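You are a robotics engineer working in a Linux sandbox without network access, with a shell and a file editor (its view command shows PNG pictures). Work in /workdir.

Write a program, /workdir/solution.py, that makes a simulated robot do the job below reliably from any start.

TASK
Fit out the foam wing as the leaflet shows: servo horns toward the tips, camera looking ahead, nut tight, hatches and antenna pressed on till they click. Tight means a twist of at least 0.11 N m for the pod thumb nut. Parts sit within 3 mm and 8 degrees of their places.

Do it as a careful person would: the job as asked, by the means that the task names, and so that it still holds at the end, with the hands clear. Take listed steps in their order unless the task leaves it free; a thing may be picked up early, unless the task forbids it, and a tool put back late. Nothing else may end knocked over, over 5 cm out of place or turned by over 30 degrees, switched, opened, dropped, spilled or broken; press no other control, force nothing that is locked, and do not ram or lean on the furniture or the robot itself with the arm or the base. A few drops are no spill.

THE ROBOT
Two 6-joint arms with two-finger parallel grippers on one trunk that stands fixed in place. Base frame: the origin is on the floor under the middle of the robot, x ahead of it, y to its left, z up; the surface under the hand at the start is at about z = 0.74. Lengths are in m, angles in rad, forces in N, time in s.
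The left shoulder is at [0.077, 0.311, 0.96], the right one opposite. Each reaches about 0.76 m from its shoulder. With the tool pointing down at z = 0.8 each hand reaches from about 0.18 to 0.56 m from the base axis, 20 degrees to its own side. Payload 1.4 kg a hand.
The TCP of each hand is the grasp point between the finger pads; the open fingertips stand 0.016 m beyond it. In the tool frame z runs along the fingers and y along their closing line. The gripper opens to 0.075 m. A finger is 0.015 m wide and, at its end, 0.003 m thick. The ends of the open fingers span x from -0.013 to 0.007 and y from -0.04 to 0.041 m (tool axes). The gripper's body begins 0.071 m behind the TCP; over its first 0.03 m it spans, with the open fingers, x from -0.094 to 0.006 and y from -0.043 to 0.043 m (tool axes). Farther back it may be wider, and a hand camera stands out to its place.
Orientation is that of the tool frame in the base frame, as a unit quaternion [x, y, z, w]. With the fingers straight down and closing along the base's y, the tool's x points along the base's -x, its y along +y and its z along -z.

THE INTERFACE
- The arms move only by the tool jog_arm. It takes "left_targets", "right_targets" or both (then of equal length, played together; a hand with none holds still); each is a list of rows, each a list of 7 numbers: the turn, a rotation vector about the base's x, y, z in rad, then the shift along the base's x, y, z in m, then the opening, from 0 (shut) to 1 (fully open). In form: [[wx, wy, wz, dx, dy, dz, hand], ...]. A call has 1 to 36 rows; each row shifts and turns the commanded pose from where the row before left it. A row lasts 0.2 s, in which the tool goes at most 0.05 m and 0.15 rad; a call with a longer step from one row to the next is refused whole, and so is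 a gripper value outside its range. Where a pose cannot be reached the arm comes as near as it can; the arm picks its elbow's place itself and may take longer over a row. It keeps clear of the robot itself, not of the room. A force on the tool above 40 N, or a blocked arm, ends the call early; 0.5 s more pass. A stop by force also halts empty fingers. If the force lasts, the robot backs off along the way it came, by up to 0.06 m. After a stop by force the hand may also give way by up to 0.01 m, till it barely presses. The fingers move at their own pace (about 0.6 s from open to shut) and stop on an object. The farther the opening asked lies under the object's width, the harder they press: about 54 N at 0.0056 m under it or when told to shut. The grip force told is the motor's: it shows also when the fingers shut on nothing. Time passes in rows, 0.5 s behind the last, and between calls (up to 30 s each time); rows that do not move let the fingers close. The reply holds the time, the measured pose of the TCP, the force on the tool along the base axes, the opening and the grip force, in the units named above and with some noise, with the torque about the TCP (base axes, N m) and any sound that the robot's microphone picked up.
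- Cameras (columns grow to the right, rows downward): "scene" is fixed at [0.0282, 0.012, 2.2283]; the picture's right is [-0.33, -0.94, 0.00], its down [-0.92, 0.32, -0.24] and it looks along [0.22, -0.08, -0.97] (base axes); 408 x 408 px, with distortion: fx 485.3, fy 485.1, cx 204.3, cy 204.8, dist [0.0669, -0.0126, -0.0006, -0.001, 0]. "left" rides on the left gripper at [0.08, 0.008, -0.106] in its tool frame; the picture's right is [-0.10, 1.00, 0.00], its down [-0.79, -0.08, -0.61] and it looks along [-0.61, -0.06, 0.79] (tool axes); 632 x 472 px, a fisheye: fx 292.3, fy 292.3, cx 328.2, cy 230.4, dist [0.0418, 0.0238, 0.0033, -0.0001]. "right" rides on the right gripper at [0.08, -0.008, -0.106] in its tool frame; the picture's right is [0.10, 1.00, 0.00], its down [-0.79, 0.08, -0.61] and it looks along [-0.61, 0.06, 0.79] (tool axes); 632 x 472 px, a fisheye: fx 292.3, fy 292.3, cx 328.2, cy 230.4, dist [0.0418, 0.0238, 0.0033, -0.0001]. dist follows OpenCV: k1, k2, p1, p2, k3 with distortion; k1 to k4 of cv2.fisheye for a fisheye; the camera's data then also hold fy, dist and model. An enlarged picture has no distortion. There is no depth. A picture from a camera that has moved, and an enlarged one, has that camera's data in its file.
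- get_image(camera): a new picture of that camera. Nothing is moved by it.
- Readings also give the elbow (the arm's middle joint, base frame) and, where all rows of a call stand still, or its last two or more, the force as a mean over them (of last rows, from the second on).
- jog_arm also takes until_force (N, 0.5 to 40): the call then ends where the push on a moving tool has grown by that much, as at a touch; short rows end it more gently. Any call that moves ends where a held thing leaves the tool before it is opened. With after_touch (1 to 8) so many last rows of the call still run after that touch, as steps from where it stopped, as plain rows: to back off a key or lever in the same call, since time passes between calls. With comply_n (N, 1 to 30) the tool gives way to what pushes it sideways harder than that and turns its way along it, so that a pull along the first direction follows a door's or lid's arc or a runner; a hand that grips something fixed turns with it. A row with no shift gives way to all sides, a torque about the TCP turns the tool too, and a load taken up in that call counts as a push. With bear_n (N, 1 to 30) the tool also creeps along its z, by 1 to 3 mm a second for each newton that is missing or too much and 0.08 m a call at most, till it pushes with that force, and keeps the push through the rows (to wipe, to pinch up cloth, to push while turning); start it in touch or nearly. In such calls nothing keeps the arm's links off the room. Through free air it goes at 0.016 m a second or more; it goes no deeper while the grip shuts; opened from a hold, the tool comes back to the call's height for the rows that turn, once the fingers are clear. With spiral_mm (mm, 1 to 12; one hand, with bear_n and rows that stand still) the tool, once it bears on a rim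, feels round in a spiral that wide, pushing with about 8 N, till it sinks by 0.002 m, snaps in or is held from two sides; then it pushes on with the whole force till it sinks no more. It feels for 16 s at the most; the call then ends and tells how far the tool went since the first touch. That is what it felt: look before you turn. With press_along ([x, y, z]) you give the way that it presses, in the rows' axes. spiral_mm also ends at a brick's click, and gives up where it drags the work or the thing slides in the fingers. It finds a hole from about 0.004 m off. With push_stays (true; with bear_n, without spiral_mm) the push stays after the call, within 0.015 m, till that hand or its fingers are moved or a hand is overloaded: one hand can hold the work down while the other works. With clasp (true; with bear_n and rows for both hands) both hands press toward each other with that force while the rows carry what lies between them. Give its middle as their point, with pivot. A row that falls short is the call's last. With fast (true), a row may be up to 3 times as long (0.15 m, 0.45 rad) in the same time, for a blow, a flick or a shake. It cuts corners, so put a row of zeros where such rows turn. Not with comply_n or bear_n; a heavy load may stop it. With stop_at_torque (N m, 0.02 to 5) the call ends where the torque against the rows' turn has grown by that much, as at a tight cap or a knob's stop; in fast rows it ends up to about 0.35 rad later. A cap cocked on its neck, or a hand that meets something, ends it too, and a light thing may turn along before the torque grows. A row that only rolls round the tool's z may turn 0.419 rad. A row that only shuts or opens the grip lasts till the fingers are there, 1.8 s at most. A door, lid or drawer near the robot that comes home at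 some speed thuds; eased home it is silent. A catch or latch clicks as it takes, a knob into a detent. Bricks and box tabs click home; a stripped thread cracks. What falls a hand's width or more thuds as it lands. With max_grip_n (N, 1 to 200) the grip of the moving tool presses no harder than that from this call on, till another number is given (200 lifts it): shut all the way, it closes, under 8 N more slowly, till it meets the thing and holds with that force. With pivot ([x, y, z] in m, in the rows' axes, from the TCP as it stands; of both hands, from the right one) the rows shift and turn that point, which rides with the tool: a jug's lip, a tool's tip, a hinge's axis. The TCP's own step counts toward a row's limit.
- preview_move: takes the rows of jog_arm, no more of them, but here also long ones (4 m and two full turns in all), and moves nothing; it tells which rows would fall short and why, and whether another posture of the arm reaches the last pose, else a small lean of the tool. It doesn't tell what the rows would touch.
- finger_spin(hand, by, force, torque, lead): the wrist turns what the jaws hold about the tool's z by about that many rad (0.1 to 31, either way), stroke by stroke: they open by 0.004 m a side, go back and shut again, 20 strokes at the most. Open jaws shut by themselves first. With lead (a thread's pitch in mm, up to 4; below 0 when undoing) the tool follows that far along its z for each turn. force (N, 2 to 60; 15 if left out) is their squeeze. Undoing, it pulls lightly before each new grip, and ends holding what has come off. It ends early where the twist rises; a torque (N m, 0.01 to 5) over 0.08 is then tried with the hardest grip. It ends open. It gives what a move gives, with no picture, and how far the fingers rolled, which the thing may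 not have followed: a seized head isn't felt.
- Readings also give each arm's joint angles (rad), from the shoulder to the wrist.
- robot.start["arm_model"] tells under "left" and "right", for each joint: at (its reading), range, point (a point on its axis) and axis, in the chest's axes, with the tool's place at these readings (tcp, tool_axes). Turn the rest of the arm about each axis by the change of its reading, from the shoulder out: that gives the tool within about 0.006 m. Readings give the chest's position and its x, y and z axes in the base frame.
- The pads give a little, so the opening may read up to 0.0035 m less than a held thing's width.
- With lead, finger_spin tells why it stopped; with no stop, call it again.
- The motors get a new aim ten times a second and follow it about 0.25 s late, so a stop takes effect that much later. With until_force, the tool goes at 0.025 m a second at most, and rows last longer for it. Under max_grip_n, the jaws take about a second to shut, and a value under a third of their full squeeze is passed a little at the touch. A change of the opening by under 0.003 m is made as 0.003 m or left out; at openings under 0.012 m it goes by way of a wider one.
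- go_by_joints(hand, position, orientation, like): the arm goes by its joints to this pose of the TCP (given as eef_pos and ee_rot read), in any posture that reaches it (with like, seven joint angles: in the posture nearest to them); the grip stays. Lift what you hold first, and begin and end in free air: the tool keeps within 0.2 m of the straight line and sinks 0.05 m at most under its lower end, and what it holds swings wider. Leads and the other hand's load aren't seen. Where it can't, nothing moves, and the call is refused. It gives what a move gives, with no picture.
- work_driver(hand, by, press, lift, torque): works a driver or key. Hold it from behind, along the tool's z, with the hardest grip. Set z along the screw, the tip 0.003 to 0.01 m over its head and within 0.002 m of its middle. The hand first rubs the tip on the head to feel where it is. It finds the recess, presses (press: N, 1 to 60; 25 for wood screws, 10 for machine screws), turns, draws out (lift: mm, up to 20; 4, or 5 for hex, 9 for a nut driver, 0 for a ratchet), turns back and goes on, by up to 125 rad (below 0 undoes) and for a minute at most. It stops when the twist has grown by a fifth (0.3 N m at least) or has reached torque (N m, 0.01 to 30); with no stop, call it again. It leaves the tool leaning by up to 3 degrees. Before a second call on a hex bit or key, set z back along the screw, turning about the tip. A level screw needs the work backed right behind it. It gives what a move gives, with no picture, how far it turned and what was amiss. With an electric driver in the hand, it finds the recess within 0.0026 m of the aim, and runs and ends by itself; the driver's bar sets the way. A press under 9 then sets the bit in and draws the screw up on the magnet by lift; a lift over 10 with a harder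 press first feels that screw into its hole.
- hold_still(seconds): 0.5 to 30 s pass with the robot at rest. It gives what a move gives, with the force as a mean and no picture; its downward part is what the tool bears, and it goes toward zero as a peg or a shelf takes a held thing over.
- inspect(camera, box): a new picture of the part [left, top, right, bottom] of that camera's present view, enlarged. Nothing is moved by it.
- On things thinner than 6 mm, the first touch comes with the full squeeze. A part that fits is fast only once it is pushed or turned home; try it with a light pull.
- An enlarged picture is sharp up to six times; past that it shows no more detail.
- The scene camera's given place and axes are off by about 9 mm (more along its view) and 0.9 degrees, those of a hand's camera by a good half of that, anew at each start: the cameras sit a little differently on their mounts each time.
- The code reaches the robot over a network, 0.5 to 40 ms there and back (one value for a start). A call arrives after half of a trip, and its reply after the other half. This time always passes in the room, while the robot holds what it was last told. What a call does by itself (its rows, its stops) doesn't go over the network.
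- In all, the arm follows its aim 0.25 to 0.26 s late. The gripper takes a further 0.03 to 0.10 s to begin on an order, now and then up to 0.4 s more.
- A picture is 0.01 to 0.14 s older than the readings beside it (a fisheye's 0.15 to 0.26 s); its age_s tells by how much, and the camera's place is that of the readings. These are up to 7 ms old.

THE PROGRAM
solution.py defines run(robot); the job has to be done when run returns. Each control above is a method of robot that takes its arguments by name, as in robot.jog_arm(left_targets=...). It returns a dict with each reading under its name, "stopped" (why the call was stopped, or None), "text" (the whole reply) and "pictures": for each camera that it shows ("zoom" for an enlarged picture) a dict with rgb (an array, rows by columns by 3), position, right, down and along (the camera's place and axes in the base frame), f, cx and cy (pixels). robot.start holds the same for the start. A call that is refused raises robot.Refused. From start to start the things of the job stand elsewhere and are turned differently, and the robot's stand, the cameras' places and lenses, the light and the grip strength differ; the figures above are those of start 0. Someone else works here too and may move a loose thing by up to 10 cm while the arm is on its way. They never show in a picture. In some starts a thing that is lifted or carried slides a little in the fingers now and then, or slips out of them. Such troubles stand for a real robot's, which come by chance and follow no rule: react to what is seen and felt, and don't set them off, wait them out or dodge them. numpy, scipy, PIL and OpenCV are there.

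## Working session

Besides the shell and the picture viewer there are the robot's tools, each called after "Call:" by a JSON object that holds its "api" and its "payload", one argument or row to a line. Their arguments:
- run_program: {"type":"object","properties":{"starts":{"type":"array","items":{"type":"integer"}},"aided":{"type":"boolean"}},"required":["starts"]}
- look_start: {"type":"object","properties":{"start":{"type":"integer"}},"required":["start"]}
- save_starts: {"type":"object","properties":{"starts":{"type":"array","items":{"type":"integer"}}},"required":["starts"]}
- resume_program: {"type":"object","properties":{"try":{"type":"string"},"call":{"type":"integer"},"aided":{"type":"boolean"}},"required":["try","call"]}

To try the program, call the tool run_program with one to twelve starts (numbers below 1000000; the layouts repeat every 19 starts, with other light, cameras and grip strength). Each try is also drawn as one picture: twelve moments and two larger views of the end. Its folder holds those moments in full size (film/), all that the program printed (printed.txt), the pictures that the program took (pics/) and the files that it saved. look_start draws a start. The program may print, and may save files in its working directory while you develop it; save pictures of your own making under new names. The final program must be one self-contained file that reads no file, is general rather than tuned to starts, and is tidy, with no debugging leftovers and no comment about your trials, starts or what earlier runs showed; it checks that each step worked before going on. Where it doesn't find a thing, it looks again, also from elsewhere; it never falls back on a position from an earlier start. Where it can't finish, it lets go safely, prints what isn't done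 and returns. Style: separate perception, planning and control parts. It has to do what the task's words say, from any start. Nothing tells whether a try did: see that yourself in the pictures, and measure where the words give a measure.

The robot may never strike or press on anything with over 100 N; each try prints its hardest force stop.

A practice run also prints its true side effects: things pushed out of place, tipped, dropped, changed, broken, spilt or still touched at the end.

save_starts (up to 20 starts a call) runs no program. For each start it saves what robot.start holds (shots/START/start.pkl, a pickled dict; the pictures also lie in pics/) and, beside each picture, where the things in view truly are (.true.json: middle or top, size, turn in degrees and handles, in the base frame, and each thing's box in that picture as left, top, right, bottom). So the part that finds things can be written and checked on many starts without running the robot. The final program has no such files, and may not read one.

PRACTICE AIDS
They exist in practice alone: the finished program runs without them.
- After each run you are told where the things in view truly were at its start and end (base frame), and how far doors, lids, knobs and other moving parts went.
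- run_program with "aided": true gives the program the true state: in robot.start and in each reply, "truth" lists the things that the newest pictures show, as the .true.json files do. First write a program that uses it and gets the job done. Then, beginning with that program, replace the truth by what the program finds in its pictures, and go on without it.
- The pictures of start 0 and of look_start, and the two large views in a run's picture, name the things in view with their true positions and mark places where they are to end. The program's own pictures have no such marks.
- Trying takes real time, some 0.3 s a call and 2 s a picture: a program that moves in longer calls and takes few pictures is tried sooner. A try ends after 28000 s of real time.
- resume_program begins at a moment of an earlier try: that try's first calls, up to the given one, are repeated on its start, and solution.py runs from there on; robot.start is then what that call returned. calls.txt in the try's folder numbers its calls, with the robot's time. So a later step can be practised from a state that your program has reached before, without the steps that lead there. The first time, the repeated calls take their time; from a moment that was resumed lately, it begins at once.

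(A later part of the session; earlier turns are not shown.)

```bash
cd /workdir; source env.sh; cat env.sh; wc -l src/*.py lib/*.py
```

```text
export OMP_NUM_THREADS=1 OPENBLAS_NUM_THREADS=1 MALLOC_TRIM_THRESHOLD_=1000000000 MALLOC_MMAP_THRESHOLD_=1000000000 PYTHONPATH=/workdir/lib:/workdir:$PYTHONPATH
cd /workdir
L () 
{ 
    awk -F'[][ ]' -v a=$2 -v b=$3 '$2>=a && $2<=b' runs/$1/log.txt | grep -E "${4:-.}" | sed -e 's/-> ([^)]*)//' | cut -c1-${5:-190}
}
L() { awk -v a=$2 -v b=$3 '{n=substr($1,2)+0; if(n>=a&&n<=b) print}' /workdir/runs/$1/log.txt | grep -E "${4:-.}" | cut -c1-${5:-170}; }
   102 src/a_base.py
   160 src/b_shapes.py
   356 src/c_catalogue.py
   204 src/d_fit.py
   273 src/e_search.py
   141 src/f_calibration.py
   386 src/g_scene.py
   172 src/h_arm.py
   560 src/i_plan.py
   183 src/j_arm.py
   675 src/k_job.py
    93 lib/cal.py
  3212 lib/core.py
    53 lib/dev.py
   109 lib/devrun.py
    36 lib/fingercal.py
    23 lib/kinfit.py
    32 lib/partcal.py
    30 lib/partcal2.py
    33 lib/partcal3.py
    13 lib/rp.py
    82 lib/sfm.py
    31 lib/surveycal.py
    40 lib/truthscene.py
    47 lib/wingcal.py
  7046 total
```

```bash
cd /workdir; cat src/g_scene.py
```

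```text
# ======================================================================================
# Perception: what is known of the scene
# ======================================================================================


@dataclass(eq=False)
class Part:
    name: str                   # of its kind
    bearer: str = None          # a hand, or the wing or tray that it lies on or near; None while it is not found
    frame: np.ndarray = None    # its pose in the bearer's frame
    score: float = 0.0          # how well it has been seen where it is
    seat: Seat = None           # where it has been put in
    lost_at: np.ndarray = None  # where it was last known to be
    taken_from: np.ndarray = None   # where it lay before it was picked up
    gripped: np.ndarray = None      # its pose in the tool's frame when it was picked up
    blank: list = field(default_factory=list)       # the directions of its faces that showed no lettering
    oriented: bool = False      # whether it is known which face has the lettering
    clicked: bool = False       # whether it was heard to click home
    in_doubt: bool = False      # whether it seems to have slipped in the fingers
    missed: int = 0             # how often the whole table was searched for it in vain
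    askew: bool = False         # whether it has to be taken out of its seat again

    @property
    def kind(self):
        return KINDS[self.name]

    @property
    def lies(self):
        return self.bearer is not None and self.bearer not in HANDS


def camera_pose(shot):
    left, _, right = np.linalg.svd(np.array([shot["right"], shot["down"], shot["along"]], float).T)
    return pose(np.array(shot["position"]) * 1000, left @ right)


def tool_pose(reply, hand):
    return pose(np.array(reply[f"{hand}_eef_pos"]) * 1000, Rotation.from_quat(reply[f"{hand}_ee_rot"]).as_matrix())


PADS = shift(0, 0, TIP - 4)                     # where the fingers pinch a part
IN_PLANE = np.array([1, 0, 1, 0, 1, 0])         # the ways in which a part can slip between them
SLIPS = [np.array([x, 0, z, 0, angle * DEG, 0]) for x, z in ((0, 0), (0, 5), (-5, 0), (5, 0))
         for angle in (0, -12, 12, -25, 25, -40, 40)]


def slipped(frame, slip):
    return PADS @ from_step(slip) @ inv(PADS) @ frame


def slip_between(frame, other):
    """The slip that takes a held part nearest to another pose in the tool's frame."""
    return as_step(inv(PADS) @ other @ inv(frame) @ PADS) * IN_PLANE


def held_doubt(frame, slide, swing):
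    """The covariance of a held part's pose, to which the pads leave little freedom across them."""
    carry = adjoint(inv(frame) @ PADS)
    return carry @ spread((slide, 0.6, slide), (0.6, swing, 0.6)) @ carry.T


def nearest_symmetry(kind, frame, other):
    """The turn of a part in one pose that brings it nearest to another pose."""
    return min(kind.symmetries, key=lambda symmetry: gap(frame @ symmetry, other)[1])


def misfit(kind, seat, frame):
    """How a part with this pose in the wing lies off its seat, as a step in the wing's axes."""
    home = seat.frame @ nearest_symmetry(kind, seat.frame, frame)
    foot = np.r_[0, 0, 0 if frame[2, 2] > 0 else kind.shape.high[2]]
    return np.r_[apply(frame, foot) - apply(home, foot), rotvec(frame @ inv(home))]


def standing_out(part, points):
    """How far some points of a part in a seat lie over their places."""
    home = part.seat.frame @ nearest_symmetry(part.kind, part.seat.frame, part.frame)
    return (apply(part.frame, points) - apply(home, points))[:, 2]


def sits_well(part):
    """Whether a part is down in its seat.  One that lies level in a pocket cannot but be on the floor."""
    off = misfit(part.kind, part.seat, part.frame)
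    level = part.seat.fit == "pocket" and np.linalg.norm(off[3:5]) < 5 * DEG and off[2] < 3.3
    return (level or standing_out(part, part.kind.shape.corners).max() < 2.3) and np.linalg.norm(off[:2]) < 2


def ways_to_sit(kind, seat, home, eye):
    """The (pose, covariance) in which a part may be found in its seat, and then stuck on the way there."""
    low, high = kind.shape.low, kind.shape.high
    if seat.fit == "thread":
        yield from ((shift(0, 0, height) @ home, spread((0.2, 0.2, 3), 0.3)) for height in (0.5, 4))
        return
    yield home, resting_doubt(kind, home, 0.6, 1, 2, 2)
    stuck = [shift(0, 0, share * seat.rim) @ home for share in (0.5, 1)]
    if seat.fit == "pocket":
        sight = eye - home[:3, 3]
        stuck += [shift(*aside, seat.rim) @ home for aside in [seat.rim * sight[:2] / sight[2], *circle(0, 0, 0, 6, 8)[:, :2]]]
    elif seat.kind == "spar":
        stuck += [home @ shift(aside, 0, 0) @ shift(*seat.rim * home[2, :3]) for aside in (-8, -4, 4, 8)]
    for foot, axis in (((low[0], 0, 0), -Y), ((high[0], 0, 0), Y), ((0, low[1], 0), X), ((0, high[1], 0), -X)):
        angles = np.minimum(np.array([1, 0.5]) * seat.rim / np.abs(np.cross(axis, Z) @ (high - low)), 0.5)
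        stuck += [home @ shift(*foot) @ turn(axis, angle) @ shift(*-np.array(foot)) for angle in angles]
    yield from ((frame, resting_doubt(kind, frame, 1.5, 2, 2, 4)) for frame in stuck)


class Scene:
    """Where the wing, the trays, the leaflet and the parts are."""

    def __init__(self, calibration, nominal_mounts):
        self.calibration, self.nominal_mounts = calibration, nominal_mounts
        self.parts = [Part(seat.kind) for seat in SEATS]
        self.balance = {}
        self.leaflet = None
        self.wing_seen = False      # whether the latest view bore out the wing's place

    @property
    def wing(self):
        return self.calibration.place("wing")

    def where(self, part):
        return self.calibration.place(part.bearer) @ part.frame

    def lay(self, part, frame):
        """Notes that a part lies in this pose."""
        middle = apply(frame, part.kind.shape.middle)
        on_wing = self.floor(middle) > TABLE + TRAY_FLOOR or not self.trays()
        part.bearer = "wing" if on_wing else min(self.trays(), key=lambda pair: gap(pair[1], frame)[0])[0].name
        part.frame = inv(self.calibration.place(part.bearer)) @ frame

    def lose(self, part, point):
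        part.bearer, part.seat, part.score, part.lost_at = None, None, 0.0, point

    def load(self, hand):
        return next((part for part in self.parts if part.bearer == hand), None)

    def occupant(self, seat):
        return next((part for part in self.parts if part.seat is seat), None)

    def lying(self, *left_out):
        """The (shape, pose) of the parts that lie about or sit in the wing."""
        return [(part.kind.shape, self.where(part)) for part in self.parts if part.lies and part not in left_out]

    def trays(self):
        return [(tray, self.calibration.place(tray.name)) for tray in TRAYS.values() if tray.name in self.calibration.known]

    def holders(self):
        """The kinds of part that the trays have holders for, each with its pose there."""
        return [(name, place @ frame) for tray, place in self.trays() for name, frame in tray.holders]

    def furniture(self):
        """The (shape, pose) of all that is not a part."""
        things = [(SHELF, np.eye(4))] + [(tray.body, frame) for tray, frame in self.trays()]
        things += [(WING_BODY, self.wing)] if "wing" in self.calibration.known else []
        return things + ([(LEAFLET, self.leaflet)] if self.leaflet is not None else [])

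    def floor(self, point):
        """The height of what a part near this point would lie on."""
        for _, frame in self.trays():
            if np.all(np.abs(apply(inv(frame), point)[:2]) < TRAY.high[:2]):
                return TABLE + TRAY_FLOOR
        above = apply(inv(self.wing), (*point[:2], TABLE + 100))
        return TABLE + 100 - min(WING_BODY.entries(above, -Z[None]).min(), 100)

    def blockers(self, point, radius, *left_out):
        """The (shape, pose, margin) of what may hide the things around a point."""
        shelf = [(SHELF, np.eye(4), 3)] if point[0] - radius < SHELF.high[0] + 30 else []
        return shelf + [(shape, frame, 1) for shape, frame in self.lying(*left_out)
                        if np.linalg.norm(apply(frame, shape.middle) - point) < radius + shape.extent]

    def observe(self, hand, shots, opening, others):
        """Makes a view of a hand's pictures and corrects the calibration by the wing and the trays in it.
        `others` are the (shape, pose) of the other arm."""
        read = camera_pose(shots[-1]) @ inv(self.nominal_mounts[hand])
        self.calibration.travel(hand, read)
        camera = self.calibration.camera(hand, read)
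        blockers = [(fingers(round(opening)), inv(self.calibration.mounts[hand]), 1)]
        blockers += [(shape, inv(camera) @ frame, 3) for shape, frame in others if (inv(camera) @ frame)[2, 3] > 60]
        view = View([Picture(shot, self.balance.get(hand, (1, 1, 1))) for shot in shots], camera, blockers, hand, read)
        if part := self.load(hand):
            self.follow_load(view, part)
        self.wing_seen = "wing" in self.calibration.known and self.register(view, "wing", WING)
        for tray, frame in self.trays():
            if np.linalg.norm((frame - view.camera)[:2, 3]) < 270:      # from farther off, its rim is too fine
                self.register(view, tray.name, TRAY)
        return view

    def register(self, view, name, shape):
        """Fits the wing or a tray about where it is thought to be; tells whether it is there."""
        frame = self.calibration.place(name)
        doubt = 4 * self.calibration.doubt(view.hand, view.read, frame, name) + spread(1, 0.3)
        error = math.sqrt(np.trace(doubt[:3, :3]) + np.trace(doubt[3:, 3:]) * 100 ** 2)
        blockers = self.blockers(frame[:3, 3], shape.extent)
        fit = view.fit(shape, frame, doubt, [reach for reach in (12, 6) if reach < 1.5 * error] + [3, 1.5, 1], blockers)
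        for offset in ((0, 0, 0), (14, 0, 0), (-14, 0, 0), (0, 14, 0), (0, -14, 0), (0, 0, 12), (0, 0, -12)):
            if fit.seen > 200 and fit.support < 0.64:
                wider = doubt + spread((8, 8, 3), (0.5, 0.5, 3))
                other = view.fit(shape, frame @ shift(*offset), wider, (12, 6, 3, 1.5, 1), blockers, frame)
                fit = other if other.seen > 200 and other.support > fit.support + 0.05 else fit
        if fit.seen < 120 or fit.support < 0.6:
            return False
        self.calibration.learn(view.hand, view.read, name, inv(view.camera) @ fit.frame, fit.information)
        view.camera = self.calibration.camera(view.hand, view.read)
        return True

    def find_anew(self, view, name, side=0):
        """Searches a view for the wing, or for a tray on one side of it, without regard to where it was."""
        shape = WING if name == "wing" else TRAY
        frame, _ = search_wing(view) if name == "wing" else search_tray(view, self.wing, side)
        fit = view.fit(shape, frame, spread(20, 5), (18, 12, 6, 3, 1.5), self.blockers(frame[:3, 3], shape.extent))
        if fit.seen < 500 or fit.support < 0.6 or name != "wing" and abs(fit.frame[2, 3] - TABLE) > 18:
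            return False
        if name not in self.calibration.known:
            self.calibration.put(name, fit.frame)
        self.calibration.learn(view.hand, view.read, name, inv(view.camera) @ fit.frame, fit.information)
        view.camera = self.calibration.camera(view.hand, view.read)
        self.wing_seen |= name == "wing"
        return True

    def follow_load(self, view, part):
        """Measures how a hand holds its part."""
        mount = self.calibration.mount(view.hand)
        blockers = view.blockers + [(WING_BODY, inv(view.camera) @ self.wing, -1)]

        def fit_from(slip, slide, swing, reaches):
            guess = slipped(part.gripped, slip_between(part.gripped, part.frame) + slip)
            return fit_shape(view.pictures, part.kind.shape, inv(mount) @ guess, held_doubt(guess, slide, swing), reaches, blockers)

        def merit(fit):
            slip = slip_between(part.frame, mount @ fit.frame)
            return fit.support - 0.01 * np.linalg.norm(slip[:3]) - 0.002 * abs(slip[4]) / DEG

        fit = fit_from(np.zeros(6), *((0.4, 0.7) if part.kind.slender else (1.5, 3)), (2.5, 1.2, 0.7))
        lowest = min(apply(view.camera @ fit.frame, part.kind.shape.corners), key=lambda corner: corner[2])
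        if fit.support < part.score - 0.06 and not part.kind.thin and lowest[2] > self.floor(lowest) + 3:
            others = [fit_from(slip, 3, 8, (4, 2.5, 1.2, 0.7)) for slip in SLIPS]
            other = max((other for other in others if other.seen > 0.7 * fit.seen), key=merit, default=fit)
            part.in_doubt |= fit.support < 0.4 or merit(other) > merit(fit) + 0.02
            fit = other if merit(other) > merit(fit) + 0.02 else fit
        part.score = fit.support
        if fit.support > 0.4:
            part.frame = mount @ fit.frame
        view.blockers.append((part.kind.shape, inv(mount) @ part.frame, 1.5))

    def watch_load(self, view, part, tool):
        """Measures from the side how far a part in the other hand has slipped; tells whether it showed."""
        view = View(view.pictures, view.camera, [entry for entry in view.blockers if entry[0] is not part.kind.shape])
        blockers = self.blockers(tool[:3, 3], 120) + [(WING_BODY, self.wing, -1)]
        best = Fit(None, None)
        for guess in [part.frame] + [slipped(part.gripped, slip) for slip in SLIPS]:
            fit = view.fit(part.kind.shape, tool @ guess, held_doubt(guess, 3, 6), (5, 3, 1.5, 0.8), blockers)
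            best = fit if fit.support > best.support + 0.03 else best
            if best.support > 0.75:
                break
        if best.support < 0.5:
            return False
        part.frame = slipped(part.frame, slip_between(part.frame, inv(tool) @ best.frame))
        part.in_doubt, part.score = False, 0.0
        return True

    def locate(self, view, part, slack=16):
        """Finds a lying part anew near where it is thought to be; tells whether it is there."""
        kind, before = part.kind, self.where(part)
        point = apply(before, kind.spot)
        rest = view.behind(self.lying(part, *[other for other in self.parts if not other.seat]))
        score, frame = settle_on_edges(rest, kind, grounded(kind, before, self.floor(point), view.camera[:3, 3]))
        if score < max(CERTAIN, part.score - 0.03) or not part.oriented:
            other = identify(rest, kind, point, self.floor(point), slack, thorough=True)
            score, frame = other if other[0] > score + 0.02 else (score, frame)
        if score < LIKELY:
            return False
        self.take_in(view, part, score, frame)
        self.read_lettering(view, part)
        return True

    def right(self, part):
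        """Takes a fin that leans in a socket or a holder to stand upright, as a grip will make it."""
        if part.seat and sits_well(part):
            part.frame = shift(0, 0, misfit(part.kind, part.seat, part.frame)[2]) @ part.seat.frame
        for name, frame in self.holders():
            if name == part.name and max(gap(frame, self.where(part)) * np.array([1, 40])) < 7:
                self.lay(part, frame)

    def review(self, view, part):
        """Corrects the poses of the loose parts around a part."""
        for other in self.parts:
            if other.lies and other is not part and not other.seat and gap(self.where(other), self.where(part))[0] < 130:
                frame, seen = self.where(other), view.behind(self.lying(other))
                if seen.colours(apply(frame, other.kind.shape.corners)[None])[1].mean() > 0.7:
                    score, frame = settle_on_edges(seen, other.kind, frame)
                    if score > SURE:
                        self.lay(other, frame)

    def take_in(self, view, part, score, frame):
        """Notes a part's pose.  Of the poses that look alike, it keeps the one that it has had, if any."""
        kind = part.kind
        frame = grounded(kind, frame, min(self.floor(frame[:3, 3]), TABLE + TRAY_FLOOR) - 1.5, view.camera[:3, 3], 0)
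        alike = [frame @ a @ b for a in kind.lookalikes for b in kind.symmetries] if part.lies else []
        same = [other for other in alike if max(gap(other, self.where(part)) * np.array([1, 60])) < 15]
        if same:
            frame = min(same, key=lambda other: gap(other, self.where(part))[1])
        else:
            part.blank, part.oriented = [], False
        part.score = score
        self.lay(part, frame)

    def read_lettering(self, view, part):
        """Tells from a close view which of the poses that look alike is the true one, as far as it shows."""
        if not part.kind.lettering:
            part.oriented = True
            return
        frames = [self.where(part) @ other for other in part.kind.lookalikes]
        view = view.behind(self.lying(part))
        contrasts = [lettering_contrast(view, part.kind, frame) for frame in frames]
        if part.oriented and (contrasts[0] is None or contrasts[0] >= PRINT):
            return
        part.blank += [frame[:3, 2] for frame, contrast in zip(frames, contrasts) if contrast is not None and contrast < PRINT]
        printed = [frame for frame, contrast in zip(frames, contrasts) if contrast is not None and contrast >= PRINT]
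        left = printed or [frame for frame in frames if all(frame[:3, 2] @ other < 0.8 for other in part.blank)] or frames[:1]
        self.lay(part, max(left, key=lambda frame: frame[2, 2]))
        part.oriented = len(left) == 1

    def check_seat(self, view, part):
        """Measures how a part lies at its seat; tells whether it is there."""
        kind, seat = part.kind, part.seat
        home = self.wing @ seat.frame @ nearest_symmetry(kind, seat.frame, part.frame)
        blockers, best, lead = self.blockers(home[:3, 3], 80, part) + [(WING_BODY, self.wing, -1.0)], None, 0.0
        ceiling = 0.7 if part.name == "spar" else 1     # its empty slot looks just like it
        for number, (guess, doubt) in enumerate(ways_to_sit(kind, seat, home, view.camera[:3, 3])):
            fit = view.fit(kind.shape, guess, doubt, (2.5, 1.5, 0.8), blockers)
            sunk = apply(inv(home) @ fit.frame, kind.centre)[2] < kind.centre[2] - 2.5
            if fit.support > lead and fit.seen > 20 and (seat.fit == "thread" or not sunk):
                best, lead = fit, fit.support + 0.03 if number else min(fit.support + 0.1, ceiling)
            if lead > 0.9:
                break
        if best is None or best.support < 0.4 or colour_score(view, kind, best.frame) < 0.1:
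            return False
        part.frame, part.score = inv(self.wing) @ best.frame, best.support
        return True

    def raised_ends(self, view, seat):
        """The sides (1 for the left, -1 for the right) on which the spar stands out of its slot, as a view
        across the slot shows by the black on the foam beside it; None if the view does not tell."""
        ends = []
        for side in (1, -1):
            x, y = np.meshgrid(seat.frame[0, 3] + np.outer((1, -1), np.arange(5.4, 16, 2.4)).ravel(), side * np.arange(66, 106, 2.0))
            colours, shown = view.colours(apply(self.wing, np.stack([x, y, wing_top(x, y)], -1)))
            brightness, rows = colour_features(colours)[0], shown.all(1)
            if rows.mean() < 0.3:
                return None
            ends += [side] * int(np.mean(brightness[rows].min(1) < np.percentile(brightness[rows], 75) - 0.95) > 0.5)
        return ends

    def search(self, view, parts, around):
        """Looks for parts in a view: in the trays' holders first, then wherever their colours show,
        beginning near the point `around`."""
        for name, frame in self.holders():
            part = min((part for part in parts if part.name == name), key=lambda part: part.score, default=None)
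            if part and all(gap(other, frame)[0] > 12 for _, other in self.lying()):
                score, found = settle_on_edges(view, part.kind, frame, self.blockers(frame[:3, 3], 200))
                if gap(found, frame)[0] < 6 and score + 0.15 > max(LIKELY, part.score):
                    self.take_in(view, part, score + 0.15, found)
        grid = table_grid(TABLE + 14, 2.0)
        features, shown = top_view(view, TABLE + 14, 2.0)
        shown &= table_outline((features, shown))
        favour = 1 / (1 + (np.linalg.norm(grid[..., :2] - around[:2], axis=-1) / 220) ** 4)
        for part in sorted(parts, key=lambda part: part.kind.colour in ("black", "white", "gold")):
            if part.score > SURE:
                continue
            rest = view.behind(self.lying(part, *[other for other in self.parts if other.score < SURE and not other.seat])
                               + ([(LEAFLET, self.leaflet)] if self.leaflet is not None else []))
            lookalikes = rest.behind(self.lookalikes(part.kind.colour))
            top = features, shown & lookalikes.unblocked(apply(inv(view.camera), grid))
            for spot in colour_spots(top, 2.0, part.kind, favour, 4):
                point = np.r_[spot, TABLE + 14]
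                score, frame = identify(rest, part.kind, point, self.floor(point), max(9, 0.2 * part.kind.spot_size[2]))
                if score > max(LIKELY, part.score):
                    self.take_in(view, part, score, frame)
                if part.score > SURE:
                    break

    def lookalikes(self, colour):
        """The (shape, pose) of the furniture that shows this colour itself."""
        labels = [(TRAY_LABEL, frame) for _, frame in self.trays()] if colour == "white" else []
        return labels + ([(WING_BODY, self.wing)] if colour in ("white", "black", "orange") else [])
```

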